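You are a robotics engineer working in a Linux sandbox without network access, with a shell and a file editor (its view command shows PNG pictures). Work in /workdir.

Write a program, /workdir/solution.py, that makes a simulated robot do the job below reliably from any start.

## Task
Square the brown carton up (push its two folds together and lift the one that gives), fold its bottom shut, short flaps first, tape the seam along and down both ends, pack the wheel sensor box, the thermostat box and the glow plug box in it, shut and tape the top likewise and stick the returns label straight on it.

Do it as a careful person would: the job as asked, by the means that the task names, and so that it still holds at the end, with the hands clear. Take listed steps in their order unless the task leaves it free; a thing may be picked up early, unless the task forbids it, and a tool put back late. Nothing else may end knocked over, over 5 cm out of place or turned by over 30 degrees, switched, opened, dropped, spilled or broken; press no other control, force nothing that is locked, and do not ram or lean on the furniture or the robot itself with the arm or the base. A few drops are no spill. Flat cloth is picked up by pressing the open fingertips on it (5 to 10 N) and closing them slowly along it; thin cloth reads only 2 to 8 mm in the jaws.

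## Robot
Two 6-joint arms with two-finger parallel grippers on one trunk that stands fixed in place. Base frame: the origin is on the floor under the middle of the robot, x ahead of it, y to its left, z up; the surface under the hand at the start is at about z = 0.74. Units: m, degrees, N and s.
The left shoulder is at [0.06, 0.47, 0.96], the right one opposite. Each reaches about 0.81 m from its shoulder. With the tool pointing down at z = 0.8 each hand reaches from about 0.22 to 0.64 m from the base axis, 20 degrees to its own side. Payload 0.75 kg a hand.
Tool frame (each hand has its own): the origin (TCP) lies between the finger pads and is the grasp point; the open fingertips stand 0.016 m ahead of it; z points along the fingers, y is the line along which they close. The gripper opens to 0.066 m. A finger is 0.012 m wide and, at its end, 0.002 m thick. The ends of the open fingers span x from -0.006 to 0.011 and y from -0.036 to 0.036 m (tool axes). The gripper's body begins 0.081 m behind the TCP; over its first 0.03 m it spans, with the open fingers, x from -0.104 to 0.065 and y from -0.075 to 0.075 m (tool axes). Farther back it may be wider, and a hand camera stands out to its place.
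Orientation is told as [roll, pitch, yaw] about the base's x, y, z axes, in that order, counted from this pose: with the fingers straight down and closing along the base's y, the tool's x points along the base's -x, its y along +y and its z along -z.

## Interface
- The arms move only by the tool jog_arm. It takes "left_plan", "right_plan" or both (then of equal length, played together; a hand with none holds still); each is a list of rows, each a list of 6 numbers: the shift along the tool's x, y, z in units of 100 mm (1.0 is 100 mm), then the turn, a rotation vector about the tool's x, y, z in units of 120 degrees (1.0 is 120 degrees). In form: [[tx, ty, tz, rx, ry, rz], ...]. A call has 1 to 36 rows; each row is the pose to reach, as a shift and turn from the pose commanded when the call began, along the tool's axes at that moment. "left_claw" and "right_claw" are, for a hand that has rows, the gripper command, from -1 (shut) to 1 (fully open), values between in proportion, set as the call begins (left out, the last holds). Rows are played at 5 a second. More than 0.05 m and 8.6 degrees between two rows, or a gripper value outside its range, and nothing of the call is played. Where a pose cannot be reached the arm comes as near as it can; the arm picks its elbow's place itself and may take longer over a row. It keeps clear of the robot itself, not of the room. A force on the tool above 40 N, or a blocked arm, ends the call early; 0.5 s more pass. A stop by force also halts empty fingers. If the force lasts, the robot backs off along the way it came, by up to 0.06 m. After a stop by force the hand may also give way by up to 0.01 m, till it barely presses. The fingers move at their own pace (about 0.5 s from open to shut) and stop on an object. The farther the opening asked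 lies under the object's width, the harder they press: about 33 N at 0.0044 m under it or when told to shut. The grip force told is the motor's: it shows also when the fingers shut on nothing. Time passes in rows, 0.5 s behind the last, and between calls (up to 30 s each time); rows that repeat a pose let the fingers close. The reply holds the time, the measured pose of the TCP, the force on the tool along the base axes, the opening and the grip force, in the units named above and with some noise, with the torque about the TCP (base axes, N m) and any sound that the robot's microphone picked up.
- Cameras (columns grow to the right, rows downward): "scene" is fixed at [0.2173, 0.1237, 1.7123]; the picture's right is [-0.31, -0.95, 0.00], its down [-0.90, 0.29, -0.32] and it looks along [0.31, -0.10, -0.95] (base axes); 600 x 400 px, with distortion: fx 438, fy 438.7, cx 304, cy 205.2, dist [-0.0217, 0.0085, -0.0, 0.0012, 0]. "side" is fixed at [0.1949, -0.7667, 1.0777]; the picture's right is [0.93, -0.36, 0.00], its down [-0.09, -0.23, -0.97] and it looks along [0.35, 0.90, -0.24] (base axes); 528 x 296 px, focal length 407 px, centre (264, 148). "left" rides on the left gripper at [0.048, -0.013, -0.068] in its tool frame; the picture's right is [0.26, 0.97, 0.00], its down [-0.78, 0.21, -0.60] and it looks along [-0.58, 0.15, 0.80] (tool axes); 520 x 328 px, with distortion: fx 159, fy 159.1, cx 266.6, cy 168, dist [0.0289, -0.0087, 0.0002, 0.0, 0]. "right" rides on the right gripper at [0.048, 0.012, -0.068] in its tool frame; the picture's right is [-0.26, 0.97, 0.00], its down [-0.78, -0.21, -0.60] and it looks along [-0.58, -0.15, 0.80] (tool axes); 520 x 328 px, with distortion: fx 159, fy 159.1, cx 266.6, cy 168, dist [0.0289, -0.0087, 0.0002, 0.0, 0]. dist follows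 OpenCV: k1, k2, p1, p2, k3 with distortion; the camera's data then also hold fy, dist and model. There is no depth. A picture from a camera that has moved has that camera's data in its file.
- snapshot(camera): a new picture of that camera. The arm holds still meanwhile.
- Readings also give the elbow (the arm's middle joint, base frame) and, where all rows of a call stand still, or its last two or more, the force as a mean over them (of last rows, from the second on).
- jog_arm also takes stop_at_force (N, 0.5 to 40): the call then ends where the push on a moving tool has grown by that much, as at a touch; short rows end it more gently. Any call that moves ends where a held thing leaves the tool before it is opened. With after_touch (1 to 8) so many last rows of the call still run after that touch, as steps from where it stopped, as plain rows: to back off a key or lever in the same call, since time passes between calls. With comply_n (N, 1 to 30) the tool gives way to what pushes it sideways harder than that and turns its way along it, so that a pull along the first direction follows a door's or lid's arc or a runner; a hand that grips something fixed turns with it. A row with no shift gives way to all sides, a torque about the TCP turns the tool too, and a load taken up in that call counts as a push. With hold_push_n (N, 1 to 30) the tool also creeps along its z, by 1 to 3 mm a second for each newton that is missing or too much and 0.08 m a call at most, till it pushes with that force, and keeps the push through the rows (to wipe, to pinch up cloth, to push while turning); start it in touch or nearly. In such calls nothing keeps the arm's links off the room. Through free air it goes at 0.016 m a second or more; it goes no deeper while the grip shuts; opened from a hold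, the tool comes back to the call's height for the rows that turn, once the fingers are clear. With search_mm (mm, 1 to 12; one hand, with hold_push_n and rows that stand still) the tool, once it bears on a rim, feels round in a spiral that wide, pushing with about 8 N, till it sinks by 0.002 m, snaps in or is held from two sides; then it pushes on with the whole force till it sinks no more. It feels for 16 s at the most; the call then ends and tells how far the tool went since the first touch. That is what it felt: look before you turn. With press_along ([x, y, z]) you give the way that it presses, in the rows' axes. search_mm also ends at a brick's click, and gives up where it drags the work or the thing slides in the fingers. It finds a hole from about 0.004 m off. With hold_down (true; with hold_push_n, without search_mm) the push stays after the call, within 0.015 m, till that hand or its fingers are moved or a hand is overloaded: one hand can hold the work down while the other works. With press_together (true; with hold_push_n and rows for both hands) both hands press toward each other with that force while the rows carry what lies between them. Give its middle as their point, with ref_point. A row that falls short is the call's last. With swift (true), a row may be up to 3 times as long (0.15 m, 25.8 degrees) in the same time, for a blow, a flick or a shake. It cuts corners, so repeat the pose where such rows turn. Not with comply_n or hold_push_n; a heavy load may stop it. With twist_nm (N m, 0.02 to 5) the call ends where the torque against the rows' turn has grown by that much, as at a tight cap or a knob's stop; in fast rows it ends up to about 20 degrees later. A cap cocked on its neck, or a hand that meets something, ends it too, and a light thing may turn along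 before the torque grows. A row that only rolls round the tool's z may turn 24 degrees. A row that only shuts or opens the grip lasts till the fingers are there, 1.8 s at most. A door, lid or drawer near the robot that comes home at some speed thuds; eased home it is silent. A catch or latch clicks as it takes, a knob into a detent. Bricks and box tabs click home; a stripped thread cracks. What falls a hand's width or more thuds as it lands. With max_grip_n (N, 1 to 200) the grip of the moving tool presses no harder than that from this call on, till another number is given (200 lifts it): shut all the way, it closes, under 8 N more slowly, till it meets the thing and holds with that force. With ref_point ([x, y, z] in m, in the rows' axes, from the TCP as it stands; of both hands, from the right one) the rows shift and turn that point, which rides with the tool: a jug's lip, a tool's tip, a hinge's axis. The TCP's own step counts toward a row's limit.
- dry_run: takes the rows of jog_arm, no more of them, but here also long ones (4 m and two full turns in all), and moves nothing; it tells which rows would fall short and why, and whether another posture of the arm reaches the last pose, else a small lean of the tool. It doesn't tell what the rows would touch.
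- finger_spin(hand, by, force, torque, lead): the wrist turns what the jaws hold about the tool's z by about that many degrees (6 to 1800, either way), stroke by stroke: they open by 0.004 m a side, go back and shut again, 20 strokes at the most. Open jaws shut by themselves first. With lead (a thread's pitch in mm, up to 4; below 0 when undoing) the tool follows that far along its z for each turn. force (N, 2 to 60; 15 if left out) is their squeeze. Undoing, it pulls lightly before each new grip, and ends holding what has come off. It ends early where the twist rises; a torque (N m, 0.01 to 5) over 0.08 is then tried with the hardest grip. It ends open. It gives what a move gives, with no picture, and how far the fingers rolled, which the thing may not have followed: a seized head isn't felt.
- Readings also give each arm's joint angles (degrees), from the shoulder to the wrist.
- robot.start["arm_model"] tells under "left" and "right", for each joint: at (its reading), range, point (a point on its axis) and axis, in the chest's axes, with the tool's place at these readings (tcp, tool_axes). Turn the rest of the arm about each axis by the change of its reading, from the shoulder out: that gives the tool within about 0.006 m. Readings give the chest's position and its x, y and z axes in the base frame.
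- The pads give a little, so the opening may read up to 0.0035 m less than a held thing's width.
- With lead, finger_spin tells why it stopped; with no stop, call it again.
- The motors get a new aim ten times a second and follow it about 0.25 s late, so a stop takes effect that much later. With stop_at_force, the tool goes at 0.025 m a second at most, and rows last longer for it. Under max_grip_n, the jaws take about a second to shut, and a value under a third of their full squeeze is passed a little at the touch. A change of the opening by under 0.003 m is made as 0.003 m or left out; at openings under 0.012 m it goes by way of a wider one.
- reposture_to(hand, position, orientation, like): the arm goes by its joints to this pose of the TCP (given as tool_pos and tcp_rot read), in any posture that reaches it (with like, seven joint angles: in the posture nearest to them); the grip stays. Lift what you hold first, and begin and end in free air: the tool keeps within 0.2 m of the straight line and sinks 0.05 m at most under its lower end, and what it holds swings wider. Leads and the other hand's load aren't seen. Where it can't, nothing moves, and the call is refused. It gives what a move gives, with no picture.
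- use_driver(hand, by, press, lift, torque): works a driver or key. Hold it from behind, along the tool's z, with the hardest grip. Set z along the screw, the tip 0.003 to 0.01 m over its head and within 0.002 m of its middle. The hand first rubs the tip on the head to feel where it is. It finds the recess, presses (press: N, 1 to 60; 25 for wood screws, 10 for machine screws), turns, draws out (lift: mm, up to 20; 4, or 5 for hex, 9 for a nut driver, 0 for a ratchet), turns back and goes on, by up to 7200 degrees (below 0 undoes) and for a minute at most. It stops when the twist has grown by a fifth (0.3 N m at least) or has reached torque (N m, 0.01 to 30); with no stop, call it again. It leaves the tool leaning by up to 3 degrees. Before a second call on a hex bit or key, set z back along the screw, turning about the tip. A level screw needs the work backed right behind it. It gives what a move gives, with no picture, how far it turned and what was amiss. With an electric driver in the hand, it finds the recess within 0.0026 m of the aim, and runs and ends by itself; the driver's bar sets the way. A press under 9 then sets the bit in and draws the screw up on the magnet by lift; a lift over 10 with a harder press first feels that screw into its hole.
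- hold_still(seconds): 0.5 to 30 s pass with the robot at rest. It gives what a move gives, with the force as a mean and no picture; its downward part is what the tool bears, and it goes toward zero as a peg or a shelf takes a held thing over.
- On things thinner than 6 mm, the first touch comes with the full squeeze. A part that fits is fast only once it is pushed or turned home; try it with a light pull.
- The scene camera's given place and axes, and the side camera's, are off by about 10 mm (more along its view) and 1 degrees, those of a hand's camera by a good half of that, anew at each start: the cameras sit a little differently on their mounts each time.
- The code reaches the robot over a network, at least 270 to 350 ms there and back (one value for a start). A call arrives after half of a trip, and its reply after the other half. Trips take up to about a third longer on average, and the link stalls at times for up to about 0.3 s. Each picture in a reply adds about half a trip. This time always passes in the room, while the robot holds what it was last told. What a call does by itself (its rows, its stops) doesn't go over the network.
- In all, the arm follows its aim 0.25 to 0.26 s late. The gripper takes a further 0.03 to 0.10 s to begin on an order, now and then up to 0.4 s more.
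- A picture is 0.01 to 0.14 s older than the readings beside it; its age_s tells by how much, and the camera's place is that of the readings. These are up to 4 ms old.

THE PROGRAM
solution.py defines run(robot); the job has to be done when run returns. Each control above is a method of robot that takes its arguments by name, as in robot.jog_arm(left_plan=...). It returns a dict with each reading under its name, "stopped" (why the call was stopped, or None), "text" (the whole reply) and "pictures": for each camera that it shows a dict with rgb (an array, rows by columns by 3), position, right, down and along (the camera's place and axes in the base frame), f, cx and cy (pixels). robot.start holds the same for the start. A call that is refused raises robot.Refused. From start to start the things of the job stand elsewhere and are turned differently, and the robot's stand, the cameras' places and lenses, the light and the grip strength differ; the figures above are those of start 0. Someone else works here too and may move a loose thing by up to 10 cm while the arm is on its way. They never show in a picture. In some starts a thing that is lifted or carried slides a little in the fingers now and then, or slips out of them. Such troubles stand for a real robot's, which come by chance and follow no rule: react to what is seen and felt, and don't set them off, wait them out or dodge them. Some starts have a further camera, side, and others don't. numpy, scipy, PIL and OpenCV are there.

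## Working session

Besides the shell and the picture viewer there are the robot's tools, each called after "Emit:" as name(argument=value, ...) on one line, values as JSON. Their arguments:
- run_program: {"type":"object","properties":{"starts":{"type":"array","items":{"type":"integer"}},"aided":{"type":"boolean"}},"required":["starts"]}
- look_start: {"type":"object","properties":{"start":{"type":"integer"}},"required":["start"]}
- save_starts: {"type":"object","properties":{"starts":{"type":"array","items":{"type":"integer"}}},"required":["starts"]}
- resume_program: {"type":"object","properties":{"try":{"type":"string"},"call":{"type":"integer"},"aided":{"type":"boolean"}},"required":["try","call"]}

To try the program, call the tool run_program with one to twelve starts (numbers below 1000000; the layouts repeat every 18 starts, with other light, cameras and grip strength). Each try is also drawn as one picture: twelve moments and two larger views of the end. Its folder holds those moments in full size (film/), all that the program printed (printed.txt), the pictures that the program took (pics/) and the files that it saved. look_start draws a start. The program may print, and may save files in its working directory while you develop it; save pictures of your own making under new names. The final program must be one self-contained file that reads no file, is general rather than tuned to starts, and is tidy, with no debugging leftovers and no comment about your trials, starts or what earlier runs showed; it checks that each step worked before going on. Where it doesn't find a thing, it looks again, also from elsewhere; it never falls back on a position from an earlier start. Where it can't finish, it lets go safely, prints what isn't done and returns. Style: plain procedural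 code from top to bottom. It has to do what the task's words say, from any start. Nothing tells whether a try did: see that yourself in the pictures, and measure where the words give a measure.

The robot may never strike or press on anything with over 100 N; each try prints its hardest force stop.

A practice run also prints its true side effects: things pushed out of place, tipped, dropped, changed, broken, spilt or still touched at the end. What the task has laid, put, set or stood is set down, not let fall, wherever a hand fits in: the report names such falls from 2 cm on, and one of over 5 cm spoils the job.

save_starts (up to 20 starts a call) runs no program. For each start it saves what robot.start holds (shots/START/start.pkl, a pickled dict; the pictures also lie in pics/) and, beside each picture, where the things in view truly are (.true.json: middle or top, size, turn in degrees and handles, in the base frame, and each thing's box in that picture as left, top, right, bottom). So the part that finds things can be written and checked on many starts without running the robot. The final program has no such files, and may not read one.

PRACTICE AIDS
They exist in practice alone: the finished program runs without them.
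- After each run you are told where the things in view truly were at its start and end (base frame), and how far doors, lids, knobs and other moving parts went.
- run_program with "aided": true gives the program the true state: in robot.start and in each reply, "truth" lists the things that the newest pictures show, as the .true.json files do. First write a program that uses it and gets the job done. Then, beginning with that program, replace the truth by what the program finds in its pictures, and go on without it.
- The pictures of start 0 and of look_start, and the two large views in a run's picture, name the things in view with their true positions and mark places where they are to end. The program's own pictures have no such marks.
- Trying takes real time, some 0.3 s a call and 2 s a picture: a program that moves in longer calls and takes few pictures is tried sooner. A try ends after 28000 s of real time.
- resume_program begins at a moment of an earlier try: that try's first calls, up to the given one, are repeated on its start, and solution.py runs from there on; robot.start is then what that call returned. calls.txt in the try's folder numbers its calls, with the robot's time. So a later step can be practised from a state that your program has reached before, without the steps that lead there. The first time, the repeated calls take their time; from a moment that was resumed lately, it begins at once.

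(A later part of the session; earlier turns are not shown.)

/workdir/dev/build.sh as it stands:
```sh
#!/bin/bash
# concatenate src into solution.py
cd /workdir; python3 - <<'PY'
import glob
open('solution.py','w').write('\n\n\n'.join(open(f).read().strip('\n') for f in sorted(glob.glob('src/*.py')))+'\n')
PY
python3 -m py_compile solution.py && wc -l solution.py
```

```bash
cd /workdir && dev/build.sh && cp solution.py dev/solution_155.py && diff dev/solution_140.py solution.py; awk '{ if (length($0) > 135) print FILENAME": "FNR": "length($0) }' solution.py; python3 -m pyflakes solution.py 2>/dev/null; grep -n "open(\|pickle\|truth\|imwrite\|np.save\|np.load" solution.py
```

```text
1985 solution.py
1439c1439
< def roller_pose(y, z, facing, pitch, gap=0.0, force=0.0, pry=0.0, skew=0.0):
---
> def roller_pose(y, z, facing, pitch, gap=0.0, force=0.0, pry=0.0, skew=0.0, aside=0.0):
1444a1445
>     aside aims beyond the seam, as the roller shifts toward the robot when it comes to lie flat.
1451c1452
<     spot = compose(level_frame(things["carton"].state), (vec(0, y, LID + z), spin(Z, skew)))
---
>     spot = compose(level_frame(things["carton"].state), (vec(aside, y, LID + z), spin(Z, skew)))
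1455,1456c1456,1457
< def guide_roller(*stops, skew=0, free=False):
<     move({"right": [roller_pose(*stop, skew=skew) for stop in stops]}, step=0.006, turn=2.5, free=free)
---
> def guide_roller(*stops, free=False, **aim):
>     move({"right": [roller_pose(*stop, **aim) for stop in stops]}, step=0.006, turn=2.5, free=free)
1477c1478,1479
<     The gun is skewed at least so far that the stretched arm can lift it again.
---
>     The gun is skewed at least so far that the stretched arm can lift it again. The twist comes on as the roller
>     sinks, since it lifts the roller toward the edge where the carton gives way.
1480c1482
<         pose = roller_pose(WALL, -0.019, 90, 30, 0.004, skew=skew)
---
>         pose = roller_pose(WALL, -0.019, 90, 30, 0.004, skew=skew, aside=0.008)
1484,1486c1486,1488
<     guide_roller((WALL, 0, 80, 60, 0.003), (WALL, -0.012, 90, 30, 0.004), skew=least)
<     for high, pitch, more in ((-0.019, 30, 0), (-0.026, 27, 4), (-0.033, 24, 8)):
<         guide, pry = partial(guide_roller, skew=least + more), first + more
---
>     guide_roller((WALL, 0, 80, 60, 0.003), (WALL, -0.012, 90, 30, 0.004), skew=least, aside=0.008)
>     for high, pitch, more, aside in ((-0.019, 30, 0, 0.008), (-0.026, 27, 4, 0.024), (-0.033, 24, 8, 0.004)):
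>         guide, pry = partial(guide_roller, skew=least + more, aside=aside), first + more
1490c1492
<             guide((WALL, high, 90, pitch, -0.005), *[(WALL, z, 90, pitch, 0, 6, pry) for z in (high, low)])
---
>             guide((WALL, high, 90, pitch, -0.005), *[(WALL, z, 90, pitch, 0, 6, pry) for z in (high - 0.007, low)])
1520c1522
<     end_tape(0.9 * pry)
---
>     end_tape(max(pry - 4.5, 2))
```

Emit:
run_program(starts=[523,524,525,526,527,528,529,530,531,532,533,534])

```text
start 523: the program ran to its end; ended at 1253 s after 482 calls; force stops 0; side effects: none; picture: runs/155_start523/film.png
truly, at the start (base frame, m): brown carton middle [0.48, 0.065, 0.742], turned -90.0 degrees; wheel sensor box middle [0.369, 0.326, 0.758], turned -115.0 degrees; brown carton inside top [0.435, 0.065, 0.828], turned -90.0 degrees; thermostat box middle [0.508, 0.246, 0.76], turned 143.0 degrees; glow plug box middle [0.58, 0.343, 0.754], turned -174.0 degrees; returns label middle [0.405, -0.33, 0.815], turned -90.0 degrees; brown carton back bottom flap middle [0.386, -0.105, 0.752], turned to 0.0 degrees (shut 90.0, open 0.0); brown carton right bottom flap middle [0.39, -0.14, 0.745], turned to -0.0 degrees (shut 90.0, open 0.0); brown carton front bottom flap middle [0.386, 0.065, 0.742], turned to 0.0 degrees (shut 90.0, open 0.0); brown carton left bottom flap middle [0.39, 0.1, 0.749], turned to 0.0 degrees (shut 90.0, open 0.0); brown carton back wall middle [0.48, -0.105, 0.752], turned to 178.0 degrees (shut 90.0, open 0.0); brown carton left wall middle [0.48, 0.1, 0.749], turned to 2.0 degrees (shut 90.0, open 0.0); brown carton left top flap middle [0.57, 0.1, 0.749], turned to 0.0 degrees (shut 90.0, open 0.0); brown carton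 back top flap middle [0.574, -0.105, 0.752], turned to 0.0 degrees (shut 90.0, open 0.0); brown carton front top flap middle [0.574, 0.065, 0.742], turned to 0.0 degrees (shut 90.0, open 0.0); label feeder middle [0.431, -0.33, 0.777], turned -90.0 degrees
truly, at the end (base frame, m): brown carton middle [0.508, 0.013, 0.792], turned -52.0 degrees; wheel sensor box middle [0.396, -0.081, 0.765], turned 128.0 degrees; brown carton inside top [0.44, -0.041, 0.748], turned -52.0 degrees; thermostat box middle [0.488, -0.009, 0.765], turned 128.0 degrees; glow plug box middle [0.441, -0.045, 0.761], turned 128.0 degrees; returns label middle [0.409, -0.07, 0.845], turned -142.0 degrees; label feeder middle [0.431, -0.33, 0.777], turned -90.0 degrees; brown carton back wall middle [0.375, -0.099, 0.792], turned to 92.1 degrees (shut 90.0, open 0.0); red tape gun middle [0.625, -0.411, 0.769], turned -99.0 degrees
truly, parts that move: brown carton back bottom flap turns from 90 (shut) to 0 (open) degrees: 0 at the start, 0 to 90.3 on the way, 90 at the end; brown carton right bottom flap turns from 90 (shut) to 0 (open) degrees: -0 at the start, -0.9 to 146.6 on the way, 89.7 at the end; brown carton front bottom flap turns from 90 (shut) to 0 (open) degrees: 0 at the start, 0 to 90.3 on the way, 90 at the end; brown carton left bottom flap turns from 90 (shut) to 0 (open) degrees: 0 at the start, -0.8 to 147.7 on the way, 89.7 at the end; brown carton back wall turns from 90 (shut) to 0 (open) degrees: 178 at the start, 45.4 to 178 on the way, 92.1 at the end; brown carton left wall turns from 90 (shut) to 0 (open) degrees: 2 at the start, 2 to 134.6 on the way, 87.9 at the end; brown carton left top flap turns from 90 (shut) to 0 (open) degrees: 0 at the start, -0.3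 to 151.8 on the way, 92.4 at the end; brown carton back top flap turns from 90 (shut) to 0 (open) degrees: 0 at the start, -3.1 to 90.3 on the way, 90.2 at the end
Trouble while packing the wheel sensor box: stopped in row 4 (left hand): the held thing left the tool; the commanded pose is now the measured one.
The carton is packed, taped and labelled.

start 524: the program ran to its end; ended at 1343 s after 516 calls; force stops 0; side effects: none; picture: runs/155_start524/film.png
truly, at the start (base frame, m): brown carton middle [0.48, 0.065, 0.742], turned -90.0 degrees; wheel sensor box middle [0.355, 0.306, 0.758], turned 128.0 degrees; brown carton inside top [0.435, 0.065, 0.828], turned -90.0 degrees; thermostat box middle [0.467, 0.246, 0.76], turned 22.0 degrees; glow plug box middle [0.65, 0.334, 0.754], turned 60.0 degrees; returns label middle [0.405, -0.33, 0.815], turned -90.0 degrees; brown carton back bottom flap middle [0.386, -0.105, 0.752], turned to 0.0 degrees (shut 90.0, open 0.0); brown carton right bottom flap middle [0.39, -0.14, 0.745], turned to -0.0 degrees (shut 90.0, open 0.0); brown carton front bottom flap middle [0.386, 0.065, 0.742], turned to 0.0 degrees (shut 90.0, open 0.0); brown carton left bottom flap middle [0.39, 0.1, 0.749], turned to 0.0 degrees (shut 90.0, open 0.0); brown carton back wall middle [0.48, -0.105, 0.752], turned to 178.0 degrees (shut 90.0, open 0.0); brown carton left wall middle [0.48, 0.1, 0.749], turned to 2.0 degrees (shut 90.0, open 0.0); brown carton back top flap middle [0.574, -0.105, 0.752], turned to 0.0 degrees (shut 90.0, open 0.0); brown carton right top flap middle [0.57, -0.14, 0.745], turned to -0.0 degrees (shut 90.0, open 0.0); label feeder middle [0.431, -0.33, 0.777], turned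 -90.0 degrees; brown carton front top flap middle [0.574, 0.065, 0.742], turned to 0.0 degrees (shut 90.0, open 0.0)
truly, at the end (base frame, m): brown carton middle [0.51, 0.009, 0.792], turned -52.0 degrees; wheel sensor box middle [0.398, -0.075, 0.765], turned 128.0 degrees; brown carton inside top [0.441, -0.043, 0.748], turned -52.0 degrees; thermostat box middle [0.481, -0.01, 0.765], turned -53.0 degrees; glow plug box middle [0.439, -0.042, 0.761], turned -53.0 degrees; returns label middle [0.412, -0.075, 0.845], turned -143.0 degrees; label feeder middle [0.431, -0.33, 0.777], turned -90.0 degrees; brown carton back wall middle [0.376, -0.101, 0.792], turned to 92.2 degrees (shut 90.0, open 0.0)
truly, parts that move: brown carton back bottom flap turns from 90 (shut) to 0 (open) degrees: 0 at the start, -1.5 to 90.3 on the way, 90 at the end; brown carton right bottom flap turns from 90 (shut) to 0 (open) degrees: -0 at the start, -1.4 to 146.8 on the way, 89.7 at the end; brown carton front bottom flap turns from 90 (shut) to 0 (open) degrees: 0 at the start, -1.8 to 90.3 on the way, 90 at the end; brown carton left bottom flap turns from 90 (shut) to 0 (open) degrees: 0 at the start, -1.1 to 150 on the way, 89.7 at the end; brown carton back wall turns from 90 (shut) to 0 (open) degrees: 178 at the start, 45.8 to 178 on the way, 92.2 at the end; brown carton left wall turns from 90 (shut) to 0 (open) degrees: 2 at the start, 2 to 134.2 on the way, 87.8 at the end; brown carton back top flap turns from 90 (shut) to 0 (open) degrees: 0 at the start, -3.5 to 90.3 on the way, 90.3 at the end; brown carton right top flap turns from 90 (shut) to 0 (open) degrees: -0 at the start, -0.2 to 147 on the way, 90 at the end
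The carton is packed, taped and labelled.

start 525: the program ran to its end; ended at 1373 s after 517 calls; force stops 1, the hardest at 40 N; side effects: none; picture: runs/155_start525/film.png
truly, at the start (base frame, m): brown carton middle [0.342, 0.123, 0.742], turned -70.0 degrees; wheel sensor box middle [0.54, 0.288, 0.758], turned -61.0 degrees; brown carton inside top [0.3, 0.108, 0.828], turned -70.0 degrees; thermostat box middle [0.281, 0.35, 0.76], turned -110.0 degrees; glow plug box middle [0.497, 0.391, 0.754], turned 172.0 degrees; returns label middle [0.278, -0.364, 0.815], turned -80.0 degrees; brown carton back wall middle [0.399, -0.037, 0.752], turned to 178.0 degrees (shut 90.0, open 0.0); brown carton back bottom flap middle [0.311, -0.069, 0.752], turned to 0.0 degrees (shut 90.0, open 0.0); brown carton right wall middle [0.411, -0.07, 0.745], turned to 2.0 degrees (shut 90.0, open 0.0); brown carton right bottom flap middle [0.326, -0.1, 0.745], turned to -0.0 degrees (shut 90.0, open 0.0); brown carton back top flap middle [0.488, -0.006, 0.752], turned to 0.0 degrees (shut 90.0, open 0.0); brown carton right top flap middle [0.496, -0.04, 0.745], turned to -0.0 degrees (shut 90.0, open 0.0); brown carton front bottom flap middle [0.254, 0.091, 0.742], turned to 0.0 degrees (shut 90.0, open 0.0); brown carton left wall middle [0.331, 0.156, 0.749], turned to 2.0 degrees (shut 90.0, open 0.0); brown carton left bottom flap middle [0.246, 0.126, 0.749], turned to 0.0 degrees (shut 90.0, open 0.0); brown carton front top flap middle [0.431, 0.154, 0.742], turned to 0.0 degrees (shut 90.0, open 0.0)
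truly, at the end (base frame, m): brown carton middle [0.501, -0.005, 0.792], turned -51.0 degrees; wheel sensor box middle [0.394, -0.096, 0.765], turned -50.0 degrees; brown carton inside top [0.434, -0.06, 0.748], turned -51.0 degrees; thermostat box middle [0.474, -0.025, 0.765], turned 130.0 degrees; glow plug box middle [0.432, -0.063, 0.761], turned 128.0 degrees; returns label middle [0.405, -0.094, 0.845], turned -142.0 degrees; label feeder middle [0.304, -0.359, 0.777], turned -80.0 degrees; red tape gun middle [0.577, -0.445, 0.769], turned -96.0 degrees; brown carton back wall middle [0.371, -0.119, 0.792], turned to 92.1 degrees (shut 90.0, open 0.0); brown carton back top flap middle [0.404, -0.092, 0.843], turned to 90.2 degrees (shut 90.0, open 0.0)
truly, parts that move: brown carton back wall turns from 90 (shut) to 0 (open) degrees: 178 at the start, 45.5 to 178 on the way, 92.1 at the end; brown carton back bottom flap turns from 90 (shut) to 0 (open) degrees: 0 at the start, 0 to 90.3 on the way, 90 at the end; brown carton right wall turns from 90 (shut) to 0 (open) degrees: 2 at the start, 2 to 134.5 on the way, 87.9 at the end; brown carton right bottom flap turns from 90 (shut) to 0 (open) degrees: -0 at the start, -1.3 to 147.1 on the way, 89.7 at the end; brown carton back top flap turns from 90 (shut) to 0 (open) degrees: 0 at the start, -2.6 to 90.3 on the way, 90.2 at the end; brown carton right top flap turns from 90 (shut) to 0 (open) degrees: -0 at the start, -0.4 to 146.7 on the way, 90 at the end; brown carton front bottom flap turns from 90 (shut) to 0 (open) degrees: 0 at the start, -0.1 to 90.3 on the way, 90 at the end; brown carton left wall turns from 90 (shut) to 0 (open) degrees: 2 at the start, 2 to 134.5 on the way, 87.9 at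 the end
Trouble while squaring the carton: stopped in row 11 (left hand): the force on the tool passed its limit at 40 N (the readings are from after the stop); the commanded pose is now the measured one.
The carton is packed, taped and labelled.

start 526: the program ran to its end; ended at 1212 s after 471 calls; force stops 0; side effects: none; picture: runs/155_start526/film.png
truly, at the start (base frame, m): brown carton middle [0.48, 0.065, 0.742], turned -90.0 degrees; wheel sensor box middle [0.359, 0.312, 0.758], turned -43.0 degrees; brown carton inside top [0.435, 0.065, 0.828], turned -90.0 degrees; thermostat box middle [0.645, 0.322, 0.76], turned -175.0 degrees; glow plug box middle [0.538, 0.305, 0.754], turned 118.0 degrees; returns label middle [0.405, -0.33, 0.815], turned -90.0 degrees; brown carton left bottom flap middle [0.39, 0.1, 0.749], turned to 0.0 degrees (shut 90.0, open 0.0); brown carton back bottom flap middle [0.386, -0.105, 0.752], turned to 0.0 degrees (shut 90.0, open 0.0); brown carton left wall middle [0.48, 0.1, 0.749], turned to 2.0 degrees (shut 90.0, open 0.0); brown carton front bottom flap middle [0.386, 0.065, 0.742], turned to 0.0 degrees (shut 90.0, open 0.0); brown carton right bottom flap middle [0.39, -0.14, 0.745], turned to -0.0 degrees (shut 90.0, open 0.0); brown carton left top flap middle [0.57, 0.1, 0.749], turned to 0.0 degrees (shut 90.0, open 0.0); brown carton back wall middle [0.48, -0.105, 0.752], turned to 178.0 degrees (shut 90.0, open 0.0); brown carton front top flap middle [0.574, 0.065, 0.742], turned to 0.0 degrees (shut 90.0, open 0.0); brown carton back top flap middle [0.574, -0.105, 0.752], turned to 0.0 degrees (shut 90.0, open 0.0); label feeder middle [0.431, -0.33, 0.777], turned -90.0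 degrees
truly, at the end (base frame, m): brown carton middle [0.503, -0.002, 0.792], turned -52.0 degrees; wheel sensor box middle [0.391, -0.088, 0.765], turned -52.0 degrees; brown carton inside top [0.434, -0.055, 0.748], turned -52.0 degrees; thermostat box middle [0.477, -0.027, 0.765], turned 127.0 degrees; glow plug box middle [0.433, -0.057, 0.761], turned 128.0 degrees; returns label middle [0.404, -0.084, 0.845], turned -142.0 degrees; label feeder middle [0.431, -0.33, 0.777], turned -90.0 degrees; brown carton back wall middle [0.369, -0.114, 0.792], turned to 92.1 degrees (shut 90.0, open 0.0); brown carton back top flap middle [0.403, -0.087, 0.843], turned to 90.2 degrees (shut 90.0, open 0.0)
truly, parts that move: brown carton left bottom flap turns from 90 (shut) to 0 (open) degrees: 0 at the start, -0.6 to 153 on the way, 89.7 at the end; brown carton back bottom flap turns from 90 (shut) to 0 (open) degrees: 0 at the start, -0.9 to 90.3 on the way, 90 at the end; brown carton left wall turns from 90 (shut) to 0 (open) degrees: 2 at the start, 2 to 135 on the way, 87.9 at the end; brown carton front bottom flap turns from 90 (shut) to 0 (open) degrees: 0 at the start, -0.9 to 90.3 on the way, 90 at the end; brown carton right bottom flap turns from 90 (shut) to 0 (open) degrees: -0 at the start, -0 to 146.2 on the way, 89.7 at the end; brown carton left top flap turns from 90 (shut) to 0 (open) degrees: 0 at the start, -1.6 to 149.9 on the way, 91.1 at the end; brown carton back wall turns from 90 (shut) to 0 (open) degrees: 178 at the start, 45 to 178 on the way, 92.1 at the end; brown carton front top flap turns from 90 (shut) to 0 (open) degrees: 0 at the start, -1.5 to 90.3 on the way, 90.2 at the end
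The carton is packed, taped and labelled.

start 527: the program ran to its end; ended at 1356 s after 509 calls; force stops 0; side effects: none; picture: runs/155_start527/film.png
truly, at the start (base frame, m): brown carton middle [0.48, 0.065, 0.742], turned -90.0 degrees; wheel sensor box middle [0.377, 0.348, 0.758], turned -92.0 degrees; brown carton inside top [0.435, 0.065, 0.828], turned -90.0 degrees; thermostat box middle [0.494, 0.237, 0.76], turned -141.0 degrees; glow plug box middle [0.607, 0.357, 0.754], turned -140.0 degrees; returns label middle [0.405, -0.33, 0.815], turned -90.0 degrees; brown carton back bottom flap middle [0.386, -0.105, 0.752], turned to 0.0 degrees (shut 90.0, open 0.0); brown carton right bottom flap middle [0.39, -0.14, 0.745], turned to -0.0 degrees (shut 90.0, open 0.0); brown carton front bottom flap middle [0.386, 0.065, 0.742], turned to 0.0 degrees (shut 90.0, open 0.0); brown carton back wall middle [0.48, -0.105, 0.752], turned to 178.0 degrees (shut 90.0, open 0.0); brown carton left bottom flap middle [0.39, 0.1, 0.749], turned to 0.0 degrees (shut 90.0, open 0.0); brown carton left wall middle [0.48, 0.1, 0.749], turned to 2.0 degrees (shut 90.0, open 0.0); brown carton back top flap middle [0.574, -0.105, 0.752], turned to 0.0 degrees (shut 90.0, open 0.0); brown carton front top flap middle [0.574, 0.065, 0.742], turned to 0.0 degrees (shut 90.0, open 0.0); brown carton left top flap middle [0.57, 0.1, 0.749], turned to 0.0 degrees (shut 90.0, open 0.0); label feeder middle [0.431, -0.33, 0.777], turned -90.0 degrees
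truly, at the end (base frame, m): brown carton middle [0.493, -0.006, 0.792], turned -52.0 degrees; brown carton inside top [0.425, -0.06, 0.748], turned -52.0 degrees; thermostat box middle [0.462, -0.026, 0.765], turned 128.0 degrees; glow plug box middle [0.423, -0.062, 0.761], turned 128.0 degrees; returns label middle [0.394, -0.088, 0.845], turned -142.0 degrees; label feeder middle [0.431, -0.33, 0.777], turned -90.0 degrees; brown carton back wall middle [0.361, -0.119, 0.792], turned to 92.2 degrees (shut 90.0, open 0.0); brown carton back top flap middle [0.395, -0.092, 0.843], turned to 90.2 degrees (shut 90.0, open 0.0)
truly, parts that move: brown carton back bottom flap turns from 90 (shut) to 0 (open) degrees: 0 at the start, 0 to 90.3 on the way, 90 at the end; brown carton right bottom flap turns from 90 (shut) to 0 (open) degrees: -0 at the start, -2.5 to 146.4 on the way, 89.7 at the end; brown carton front bottom flap turns from 90 (shut) to 0 (open) degrees: 0 at the start, 0 to 90.3 on the way, 90 at the end; brown carton back wall turns from 90 (shut) to 0 (open) degrees: 178 at the start, 45.6 to 178 on the way, 92.2 at the end; brown carton left bottom flap turns from 90 (shut) to 0 (open) degrees: 0 at the start, -1.7 to 153.4 on the way, 89.7 at the end; brown carton left wall turns from 90 (shut) to 0 (open) degrees: 2 at the start, 2 to 134.4 on the way, 87.8 at the end; brown carton back top flap turns from 90 (shut) to 0 (open) degrees: 0 at the start, -2.8 to 90.3 on the way, 90.2 at the end; brown carton front top flap turns from 90 (shut) to 0 (open) degrees: 0 at the start, -1.6 to 90.3 on the way, 90.2 at the end
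The carton is packed, taped and labelled.

start 528: the program ran to its end; ended at 1355 s after 509 calls; force stops 0; side effects: none; picture: runs/155_start528/film.png
truly, at the start (base frame, m): brown carton middle [0.431, 0.033, 0.742], turned -82.0 degrees; wheel sensor box middle [0.364, 0.289, 0.758], turned 73.0 degrees; brown carton inside top [0.387, 0.027, 0.828], turned -82.0 degrees; thermostat box middle [0.494, 0.259, 0.76], turned -63.0 degrees; glow plug box middle [0.68, 0.249, 0.754], turned 13.0 degrees; returns label middle [0.43, -0.346, 0.815], turned -77.0 degrees; brown carton back bottom flap middle [0.361, -0.148, 0.752], turned to 0.0 degrees (shut 90.0, open 0.0); brown carton front bottom flap middle [0.339, 0.02, 0.742], turned to 0.0 degrees (shut 90.0, open 0.0); brown carton left bottom flap middle [0.338, 0.055, 0.749], turned to 0.0 degrees (shut 90.0, open 0.0); brown carton left top flap middle [0.516, 0.08, 0.749], turned to 0.0 degrees (shut 90.0, open 0.0); brown carton left wall middle [0.427, 0.068, 0.749], turned to 2.0 degrees (shut 90.0, open 0.0); brown carton right bottom flap middle [0.37, -0.182, 0.745], turned to -0.0 degrees (shut 90.0, open 0.0); brown carton back wall middle [0.454, -0.136, 0.752], turned to 178.0 degrees (shut 90.0, open 0.0); brown carton front top flap middle [0.524, 0.045, 0.742], turned to 0.0 degrees (shut 90.0, open 0.0); brown carton back top flap middle [0.547, -0.123, 0.752], turned to 0.0 degrees (shut 90.0, open 0.0); label feeder middle [0.456, -0.34, 0.777], turned -77.0 degrees
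truly, at the end (base frame, m): brown carton middle [0.501, 0.006, 0.792], turned -50.0 degrees; wheel sensor box middle [0.392, -0.085, 0.765], turned -51.0 degrees; brown carton inside top [0.435, -0.05, 0.748], turned -50.0 degrees; thermostat box middle [0.473, -0.013, 0.765], turned -51.0 degrees; glow plug box middle [0.434, -0.053, 0.761], turned -51.0 degrees; returns label middle [0.406, -0.082, 0.845], turned -140.0 degrees; label feeder middle [0.456, -0.34, 0.777], turned -77.0 degrees; brown carton back wall middle [0.373, -0.111, 0.792], turned to 92.2 degrees (shut 90.0, open 0.0); red tape gun middle [0.621, -0.438, 0.769], turned -93.0 degrees; brown carton back top flap middle [0.406, -0.083, 0.843], turned to 90.2 degrees (shut 90.0, open 0.0)
truly, parts that move: brown carton back bottom flap turns from 90 (shut) to 0 (open) degrees: 0 at the start, -1 to 90.3 on the way, 90 at the end; brown carton front bottom flap turns from 90 (shut) to 0 (open) degrees: 0 at the start, -0.6 to 90.3 on the way, 90 at the end; brown carton left bottom flap turns from 90 (shut) to 0 (open) degrees: 0 at the start, -2 to 152.3 on the way, 89.7 at the end; brown carton left top flap turns from 90 (shut) to 0 (open) degrees: 0 at the start, -0.6 to 151.8 on the way, 92.4 at the end; brown carton left wall turns from 90 (shut) to 0 (open) degrees: 2 at the start, 2 to 132.3 on the way, 87.8 at the end; brown carton right bottom flap turns from 90 (shut) to 0 (open) degrees: -0 at the start, -0.9 to 146.9 on the way, 89.7 at the end; brown carton back wall turns from 90 (shut) to 0 (open) degrees: 178 at the start, 47.7 to 178 on the way, 92.2 at the end; brown carton front top flap turns from 90 (shut) to 0 (open) degrees: 0 at the start, -0.9 to 90.3 on the way,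 90.2 at the end
The carton is packed, taped and labelled.

start 529: the program ran to its end; ended at 1238 s after 472 calls; force stops 0; side effects: none; picture: runs/155_start529/film.png
truly, at the start (base frame, m): brown carton middle [0.455, 0.062, 0.742], turned -83.0 degrees; wheel sensor box middle [0.353, 0.289, 0.758], turned 137.0 degrees; brown carton inside top [0.41, 0.056, 0.828], turned -83.0 degrees; thermostat box middle [0.455, 0.259, 0.76], turned -87.0 degrees; glow plug box middle [0.413, 0.416, 0.754], turned 74.0 degrees; returns label middle [0.31, -0.367, 0.815], turned -94.0 degrees; brown carton back bottom flap middle [0.382, -0.119, 0.752], turned to 0.0 degrees (shut 90.0, open 0.0); brown carton front bottom flap middle [0.362, 0.05, 0.742], turned to 0.0 degrees (shut 90.0, open 0.0); brown carton right bottom flap middle [0.391, -0.153, 0.745], turned to -0.0 degrees (shut 90.0, open 0.0); brown carton left bottom flap middle [0.361, 0.085, 0.749], turned to 0.0 degrees (shut 90.0, open 0.0); brown carton back wall middle [0.476, -0.107, 0.752], turned to 178.0 degrees (shut 90.0, open 0.0); brown carton right wall middle [0.48, -0.142, 0.745], turned to 2.0 degrees (shut 90.0, open 0.0); brown carton left wall middle [0.45, 0.096, 0.749], turned to 2.0 degrees (shut 90.0, open 0.0); brown carton back top flap middle [0.569, -0.096, 0.752], turned to 0.0 degrees (shut 90.0, open 0.0); brown carton right top flap middle [0.569, -0.131, 0.745], turned to -0.0 degrees (shut 90.0, open 0.0); brown carton front top flap middle [0.548, 0.073, 0.742], turned to 0.0 degrees (shut 90.0, open 0.0)
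truly, at the end (base frame, m): brown carton middle [0.498, 0.007, 0.792], turned -51.0 degrees; wheel sensor box middle [0.392, -0.088, 0.765], turned 129.0 degrees; brown carton inside top [0.431, -0.048, 0.748], turned -51.0 degrees; thermostat box middle [0.473, -0.015, 0.767], turned -51.0 degrees; glow plug box middle [0.434, -0.055, 0.761], turned -51.0 degrees; returns label middle [0.403, -0.078, 0.845], turned -142.0 degrees; label feeder middle [0.336, -0.368, 0.777], turned -94.0 degrees; red tape gun middle [0.528, -0.431, 0.769], turned -104.0 degrees; brown carton back wall middle [0.367, -0.107, 0.792], turned to 92.2 degrees (shut 90.0, open 0.0); brown carton back top flap middle [0.401, -0.08, 0.843], turned to 90.2 degrees (shut 90.0, open 0.0)
truly, parts that move: brown carton back bottom flap turns from 90 (shut) to 0 (open) degrees: 0 at the start, -0.1 to 90.3 on the way, 90 at the end; brown carton front bottom flap turns from 90 (shut) to 0 (open) degrees: 0 at the start, -0.1 to 90.3 on the way, 90 at the end; brown carton right bottom flap turns from 90 (shut) to 0 (open) degrees: -0 at the start, -0 to 147.4 on the way, 89.7 at the end; brown carton left bottom flap turns from 90 (shut) to 0 (open) degrees: 0 at the start, -0.5 to 147.4 on the way, 89.7 at the end; brown carton back wall turns from 90 (shut) to 0 (open) degrees: 178 at the start, 48.4 to 178 on the way, 92.2 at the end; brown carton right wall turns from 90 (shut) to 0 (open) degrees: 2 at the start, 2 to 131.6 on the way, 87.8 at the end; brown carton left wall turns from 90 (shut) to 0 (open) degrees: 2 at the start, 2 to 131.6 on the way, 87.8 at the end; brown carton back top flap turns from 90 (shut) to 0 (open) degrees: 0 at the start, -3.4 to 90.3 on the way, 90.2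 at the end
The carton is packed, taped and labelled.

start 530: the program ran to its end; ended at 1281 s after 481 calls; force stops 0; side effects: none; picture: runs/155_start530/film.png
truly, at the start (base frame, m): wheel sensor box middle [0.354, 0.37, 0.758], turned -91.0 degrees; brown carton inside top [0.429, 0.17, 0.828], turned -88.0 degrees; thermostat box middle [0.605, 0.369, 0.76], turned 118.0 degrees; glow plug box middle [0.477, 0.395, 0.754], turned 152.0 degrees; returns label middle [0.416, -0.338, 0.815], turned -116.0 degrees; brown carton back bottom flap middle [0.384, -0.001, 0.752], turned to 0.0 degrees (shut 90.0, open 0.0); brown carton right bottom flap middle [0.389, -0.036, 0.745], turned to -0.0 degrees (shut 90.0, open 0.0); brown carton back wall middle [0.478, 0.002, 0.752], turned to 178.0 degrees (shut 90.0, open 0.0); brown carton left bottom flap middle [0.382, 0.204, 0.749], turned to 0.0 degrees (shut 90.0, open 0.0); brown carton right wall middle [0.479, -0.033, 0.745], turned to 2.0 degrees (shut 90.0, open 0.0); brown carton front bottom flap middle [0.379, 0.169, 0.742], turned to 0.0 degrees (shut 90.0, open 0.0); brown carton left wall middle [0.472, 0.207, 0.749], turned to 2.0 degrees (shut 90.0, open 0.0); brown carton back top flap middle [0.572, 0.005, 0.752], turned to 0.0 degrees (shut 90.0, open 0.0); brown carton left top flap middle [0.562, 0.209, 0.749], turned to 0.0 degrees (shut 90.0, open 0.0); brown carton front top flap middle [0.567, 0.174, 0.742], turned to 0.0 degrees (shut 90.0, open 0.0); label feeder middle [0.439, -0.35, 0.777], turned -116.0 degrees
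truly, at the end (base frame, m): brown carton middle [0.512, 0.007, 0.792], turned -53.0 degrees; wheel sensor box middle [0.398, -0.081, 0.765], turned -53.0 degrees; brown carton inside top [0.443, -0.046, 0.748], turned -53.0 degrees; thermostat box middle [0.486, -0.01, 0.765], turned 127.0 degrees; glow plug box middle [0.443, -0.05, 0.761], turned 126.0 degrees; returns label middle [0.413, -0.074, 0.845], turned -143.0 degrees; label feeder middle [0.439, -0.35, 0.777], turned -116.0 degrees; brown carton back wall middle [0.378, -0.103, 0.792], turned to 92.2 degrees (shut 90.0, open 0.0)
truly, parts that move: brown carton back bottom flap turns from 90 (shut) to 0 (open) degrees: 0 at the start, -0.6 to 90.3 on the way, 90 at the end; brown carton right bottom flap turns from 90 (shut) to 0 (open) degrees: -0 at the start, -0.6 to 146.6 on the way, 89.7 at the end; brown carton back wall turns from 90 (shut) to 0 (open) degrees: 178 at the start, 45 to 178 on the way, 92.2 at the end; brown carton left bottom flap turns from 90 (shut) to 0 (open) degrees: 0 at the start, -0.8 to 153.3 on the way, 89.7 at the end; brown carton right wall turns from 90 (shut) to 0 (open) degrees: 2 at the start, 2 to 135 on the way, 87.8 at the end; brown carton front bottom flap turns from 90 (shut) to 0 (open) degrees: 0 at the start, -0.7 to 90.3 on the way, 90 at the end; brown carton left wall turns from 90 (shut) to 0 (open) degrees: 2 at the start, 2 to 135 on the way, 87.8 at the end; brown carton back top flap turns from 90 (shut) to 0 (open) degrees: 0 at the start, -3.1 to 90.3 on the way, 90.2 at the end
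The carton is packed, taped and labelled.

start 531: the program ran to its end; ended at 942 s after 351 calls; force stops 0; side effects: returns stat was dropped, not set down; thermostat box was let fall 8 cm into its place; picture: runs/155_start531/film.png
truly, at the start (base frame, m): brown carton middle [0.48, 0.065, 0.742], turned -90.0 degrees; wheel sensor box middle [0.595, 0.383, 0.758], turned -8.0 degrees; brown carton inside top [0.435, 0.065, 0.828], turned -90.0 degrees; thermostat box middle [0.481, 0.369, 0.76], turned -150.0 degrees; glow plug box middle [0.596, 0.251, 0.754], turned -46.0 degrees; returns label middle [0.405, -0.33, 0.815], turned -90.0 degrees; brown carton back bottom flap middle [0.386, -0.105, 0.752], turned to 0.0 degrees (shut 90.0, open 0.0); brown carton right bottom flap middle [0.39, -0.14, 0.745], turned to -0.0 degrees (shut 90.0, open 0.0); brown carton front bottom flap middle [0.386, 0.065, 0.742], turned to 0.0 degrees (shut 90.0, open 0.0); brown carton back wall middle [0.48, -0.105, 0.752], turned to 178.0 degrees (shut 90.0, open 0.0); brown carton left bottom flap middle [0.39, 0.1, 0.749], turned to 0.0 degrees (shut 90.0, open 0.0); brown carton left wall middle [0.48, 0.1, 0.749], turned to 2.0 degrees (shut 90.0, open 0.0); label feeder middle [0.431, -0.33, 0.777], turned -90.0 degrees; brown carton left top flap middle [0.57, 0.1, 0.749], turned to 0.0 degrees (shut 90.0, open 0.0); brown carton back top flap middle [0.574, -0.105, 0.752], turned to 0.0 degrees (shut 90.0, open 0.0); brown carton front top flap middle [0.574, 0.065, 0.742], turned to 0.0 degrees (shut 90.0, open 0.0)
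truly, at the end (base frame, m): brown carton middle [0.5, 0.006, 0.792], turned -52.0 degrees; wheel sensor box middle [0.399, -0.07, 0.765], turned -51.0 degrees; brown carton inside top [0.432, -0.048, 0.748], turned -52.0 degrees; thermostat box middle [0.566, 0.314, 0.788], turned -159.0 degrees; glow plug box middle [0.608, 0.286, 0.754], turned -22.0 degrees; returns label middle [0.405, -0.33, 0.815], turned -90.0 degrees; label feeder middle [0.431, -0.33, 0.777], turned -90.0 degrees; brown carton back top flap middle [0.368, -0.107, 0.886], turned to 0.9 degrees (shut 90.0, open 0.0); brown carton back wall middle [0.368, -0.107, 0.792], turned to 92.2 degrees (shut 90.0, open 0.0); brown carton right top flap middle [0.509, -0.146, 0.882], turned to 0.9 degrees (shut 90.0, open 0.0); red tape gun middle [0.622, -0.414, 0.769], turned -99.0 degrees
truly, parts that move: brown carton back bottom flap turns from 90 (shut) to 0 (open) degrees: 0 at the start, 0 to 90.3 on the way, 90.2 at the end; brown carton right bottom flap turns from 90 (shut) to 0 (open) degrees: -0 at the start, -0.6 to 146.8 on the way, 89.9 at the end; brown carton front bottom flap turns from 90 (shut) to 0 (open) degrees: 0 at the start, -0.2 to 90.3 on the way, 90.1 at the end; brown carton back wall turns from 90 (shut) to 0 (open) degrees: 178 at the start, 45.2 to 178 on the way, 92.2 at the end; brown carton left bottom flap turns from 90 (shut) to 0 (open) degrees: 0 at the start, -2.8 to 153 on the way, 89.9 at the end; brown carton left wall turns from 90 (shut) to 0 (open) degrees: 2 at the start, 2 to 134.8 on the way, 87.8 at the end; brown carton left top flap turns from 90 (shut) to 0 (open) degrees: 0 at the start, 0 to 1.5 on the way, 1.1 at the end; brown carton back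 top flap turns from 90 (shut) to 0 (open) degrees: 0 at the start, -2.7 to 1.8 on the way, 0.9 at the end
Trouble while squaring the carton: the carton did not stay square.
Trouble while packing the thermostat box: stopped in row 6 (left hand): the held thing left the tool; the commanded pose is now the measured one.
Trouble while packing the thermostat box: the thermostat box is not seen where it should be.
Trouble while packing the thermostat box: the thermostat box is not seen where it should be.
Trouble while packing the thermostat box: the thermostat box is not seen where it should be.
Trouble while packing the thermostat box: the thermostat box is not seen where it should be.
Trouble while packing the thermostat box: the thermostat box is not seen where it should be.
Trouble while packing the thermostat box: the thermostat box is not seen where it should be.
Not done: packing the thermostat box, packing the glow plug box, centring the boxes, folding the top's short flaps, shutting and taping the top, sticking the label on, taking the hands clear

start 532: the program ran to its end; ended at 1420 s after 535 calls; force stops 0; side effects: none; picture: runs/155_start532/film.png
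truly, at the start (base frame, m): brown carton middle [0.48, 0.065, 0.742], turned -90.0 degrees; wheel sensor box middle [0.423, 0.237, 0.758], turned -172.0 degrees; brown carton inside top [0.435, 0.065, 0.828], turned -90.0 degrees; thermostat box middle [0.47, 0.325, 0.76], turned -157.0 degrees; glow plug box middle [0.597, 0.332, 0.754], turned -98.0 degrees; returns label middle [0.405, -0.33, 0.815], turned -90.0 degrees; brown carton left wall middle [0.48, 0.1, 0.749], turned to 2.0 degrees (shut 90.0, open 0.0); brown carton left bottom flap middle [0.39, 0.1, 0.749], turned to 0.0 degrees (shut 90.0, open 0.0); brown carton back bottom flap middle [0.386, -0.105, 0.752], turned to 0.0 degrees (shut 90.0, open 0.0); brown carton left top flap middle [0.57, 0.1, 0.749], turned to 0.0 degrees (shut 90.0, open 0.0); brown carton front bottom flap middle [0.386, 0.065, 0.742], turned to 0.0 degrees (shut 90.0, open 0.0); brown carton right bottom flap middle [0.39, -0.14, 0.745], turned to -0.0 degrees (shut 90.0, open 0.0); brown carton front top flap middle [0.574, 0.065, 0.742], turned to 0.0 degrees (shut 90.0, open 0.0); brown carton back wall middle [0.48, -0.105, 0.752], turned to 178.0 degrees (shut 90.0, open 0.0); label feeder middle [0.431, -0.33, 0.777], turned -90.0 degrees; brown carton back top flap middle [0.574, -0.105, 0.752], turned to 0.0 degrees (shut 90.0, open 0.0)
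truly, at the end (base frame, m): brown carton middle [0.496, 0.002, 0.792], turned -50.0 degrees; wheel sensor box middle [0.391, -0.092, 0.765], turned 130.0 degrees; brown carton inside top [0.429, -0.053, 0.748], turned -50.0 degrees; thermostat box middle [0.467, -0.018, 0.765], turned 130.0 degrees; glow plug box middle [0.43, -0.057, 0.761], turned 130.0 degrees; returns label middle [0.395, -0.087, 0.845], turned -141.0 degrees; label feeder middle [0.431, -0.33, 0.777], turned -90.0 degrees; brown carton back wall middle [0.366, -0.114, 0.792], turned to 92.2 degrees (shut 90.0, open 0.0); brown carton back top flap middle [0.399, -0.086, 0.843], turned to 90.2 degrees (shut 90.0, open 0.0)
truly, parts that move: brown carton left wall turns from 90 (shut) to 0 (open) degrees: 2 at the start, 2 to 135 on the way, 87.8 at the end; brown carton left bottom flap turns from 90 (shut) to 0 (open) degrees: 0 at the start, -0.9 to 153.3 on the way, 89.7 at the end; brown carton back bottom flap turns from 90 (shut) to 0 (open) degrees: 0 at the start, -1.3 to 90.3 on the way, 90 at the end; brown carton left top flap turns from 90 (shut) to 0 (open) degrees: 0 at the start, -0.3 to 149.5 on the way, 90.9 at the end; brown carton front bottom flap turns from 90 (shut) to 0 (open) degrees: 0 at the start, -3 to 90.3 on the way, 90 at the end; brown carton right bottom flap turns from 90 (shut) to 0 (open) degrees: -0 at the start, -1.1 to 146.9 on the way, 89.7 at the end; brown carton front top flap turns from 90 (shut) to 0 (open) degrees: 0 at the start, -1.4 to 90.3 on the way, 90.2 at the end; brown carton back wall turns from 90 (shut) to 0 (open) degrees: 178 at the start, 45 to 178 on the way, 92.2 at the end
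The carton is packed, taped and labelled.

start 533: the program ran to its end; ended at 1401 s after 527 calls; force stops 0; side effects: none; picture: runs/155_start533/film.png
truly, at the start (base frame, m): brown carton middle [0.383, 0.058, 0.742], turned -67.0 degrees; wheel sensor box middle [0.275, 0.307, 0.758], turned -81.0 degrees; brown carton inside top [0.342, 0.041, 0.828], turned -67.0 degrees; thermostat box middle [0.401, 0.259, 0.76], turned -73.0 degrees; glow plug box middle [0.406, 0.43, 0.754], turned 145.0 degrees; returns label middle [0.309, -0.347, 0.815], turned -80.0 degrees; brown carton front bottom flap middle [0.296, 0.022, 0.742], turned to 0.0 degrees (shut 90.0, open 0.0); brown carton back bottom flap middle [0.362, -0.135, 0.752], turned to 0.0 degrees (shut 90.0, open 0.0); brown carton left bottom flap middle [0.286, 0.056, 0.749], turned to 0.0 degrees (shut 90.0, open 0.0); brown carton back wall middle [0.449, -0.099, 0.752], turned to 178.0 degrees (shut 90.0, open 0.0); brown carton left wall middle [0.369, 0.09, 0.749], turned to 2.0 degrees (shut 90.0, open 0.0); brown carton front top flap middle [0.469, 0.094, 0.742], turned to 0.0 degrees (shut 90.0, open 0.0); brown carton left top flap middle [0.452, 0.125, 0.749], turned to 0.0 degrees (shut 90.0, open 0.0); brown carton back top flap middle [0.535, -0.062, 0.752], turned to 0.0 degrees (shut 90.0, open 0.0); label feeder middle [0.335, -0.343, 0.777], turned -80.0 degrees; brown carton right top flap middle [0.545, -0.096, 0.745], turned to -0.0 degrees (shut 90.0, open 0.0)
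truly, at the end (base frame, m): brown carton middle [0.499, 0.002, 0.792], turned -50.0 degrees; wheel sensor box middle [0.394, -0.09, 0.765], turned -49.0 degrees; brown carton inside top [0.433, -0.055, 0.748], turned -50.0 degrees; thermostat box middle [0.476, -0.027, 0.765], turned -49.0 degrees; glow plug box middle [0.433, -0.057, 0.761], turned 130.0 degrees; returns label middle [0.401, -0.088, 0.845], turned -140.0 degrees; label feeder middle [0.335, -0.343, 0.777], turned -80.0 degrees; red tape gun middle [0.495, -0.416, 0.769], turned -94.0 degrees; brown carton back wall middle [0.37, -0.115, 0.792], turned to 91.7 degrees (shut 90.0, open 0.0); brown carton back top flap middle [0.403, -0.087, 0.843], turned to 90.2 degrees (shut 90.0, open 0.0)
truly, parts that move: brown carton front bottom flap turns from 90 (shut) to 0 (open) degrees: 0 at the start, -1 to 90.3 on the way, 90 at the end; brown carton back bottom flap turns from 90 (shut) to 0 (open) degrees: 0 at the start, -0.4 to 90.3 on the way, 90 at the end; brown carton left bottom flap turns from 90 (shut) to 0 (open) degrees: 0 at the start, -0.9 to 150.3 on the way, 89.7 at the end; brown carton back wall turns from 90 (shut) to 0 (open) degrees: 178 at the start, 45.1 to 178 on the way, 91.7 at the end; brown carton left wall turns from 90 (shut) to 0 (open) degrees: 2 at the start, 2 to 134.9 on the way, 88.3 at the end; brown carton front top flap turns from 90 (shut) to 0 (open) degrees: 0 at the start, -0.8 to 90.3 on the way, 90.2 at the end; brown carton left top flap turns from 90 (shut) to 0 (open) degrees: 0 at the start, -0.9 to 152.9 on the way, 93.1 at the end; brown carton back top flap turns from 90 (shut) to 0 (open) degrees: 0 at the start, -3.2 to 90.3 on the way, 90.2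 at the end
The carton is packed, taped and labelled.

start 534: the program ran to its end; ended at 1361 s after 511 calls; force stops 0; side effects: none; picture: runs/155_start534/film.png
truly, at the start (base frame, m): wheel sensor box middle [0.428, 0.38, 0.758], turned -163.0 degrees; brown carton inside top [0.435, 0.065, 0.828], turned -90.0 degrees; thermostat box middle [0.455, 0.254, 0.76], turned 81.0 degrees; glow plug box middle [0.575, 0.259, 0.754], turned -76.0 degrees; returns label middle [0.405, -0.33, 0.815], turned -90.0 degrees; brown carton left bottom flap middle [0.39, 0.1, 0.749], turned to 0.0 degrees (shut 90.0, open 0.0); brown carton front bottom flap middle [0.386, 0.065, 0.742], turned to 0.0 degrees (shut 90.0, open 0.0); brown carton left wall middle [0.48, 0.1, 0.749], turned to 2.0 degrees (shut 90.0, open 0.0); brown carton back bottom flap middle [0.386, -0.105, 0.752], turned to 0.0 degrees (shut 90.0, open 0.0); brown carton right bottom flap middle [0.39, -0.14, 0.745], turned to -0.0 degrees (shut 90.0, open 0.0); brown carton back wall middle [0.48, -0.105, 0.752], turned to 178.0 degrees (shut 90.0, open 0.0); brown carton left top flap middle [0.57, 0.1, 0.749], turned to 0.0 degrees (shut 90.0, open 0.0); brown carton front top flap middle [0.574, 0.065, 0.742], turned to 0.0 degrees (shut 90.0, open 0.0); label feeder middle [0.431, -0.33, 0.777], turned -90.0 degrees; brown carton back top flap middle [0.574, -0.105, 0.752], turned to 0.0 degrees (shut 90.0, open 0.0)
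truly, at the end (base frame, m): brown carton middle [0.501, -0.001, 0.792], turned -50.0 degrees; wheel sensor box middle [0.389, -0.094, 0.765], turned -50.0 degrees; brown carton inside top [0.434, -0.057, 0.748], turned -50.0 degrees; thermostat box middle [0.477, -0.018, 0.765], turned -50.0 degrees; glow plug box middle [0.434, -0.06, 0.761], turned -50.0 degrees; returns label middle [0.403, -0.089, 0.845], turned -141.0 degrees; label feeder middle [0.431, -0.33, 0.777], turned -90.0 degrees; brown carton back wall middle [0.371, -0.117, 0.792], turned to 92.2 degrees (shut 90.0, open 0.0); brown carton back top flap middle [0.405, -0.089, 0.843], turned to 90.2 degrees (shut 90.0, open 0.0); red tape gun middle [0.621, -0.425, 0.769], turned -96.0 degrees
truly, parts that move: brown carton left bottom flap turns from 90 (shut) to 0 (open) degrees: 0 at the start, -0.2 to 150 on the way, 89.7 at the end; brown carton front bottom flap turns from 90 (shut) to 0 (open) degrees: 0 at the start, -0.9 to 90.3 on the way, 90 at the end; brown carton left wall turns from 90 (shut) to 0 (open) degrees: 2 at the start, 2 to 135 on the way, 87.8 at the end; brown carton back bottom flap turns from 90 (shut) to 0 (open) degrees: 0 at the start, -1 to 90.3 on the way, 90 at the end; brown carton right bottom flap turns from 90 (shut) to 0 (open) degrees: -0 at the start, -1.2 to 147 on the way, 89.7 at the end; brown carton back wall turns from 90 (shut) to 0 (open) degrees: 178 at the start, 45 to 178 on the way, 92.2 at the end; brown carton left top flap turns from 90 (shut) to 0 (open) degrees: 0 at the start, -0.2 to 151.6 on the way, 92.2 at the end; brown carton front top flap turns from 90 (shut) to 0 (open) degrees: 0 at the start, -0.7 to 90.3 on the way, 90.2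 at the end
The carton is packed, taped and labelled.
```

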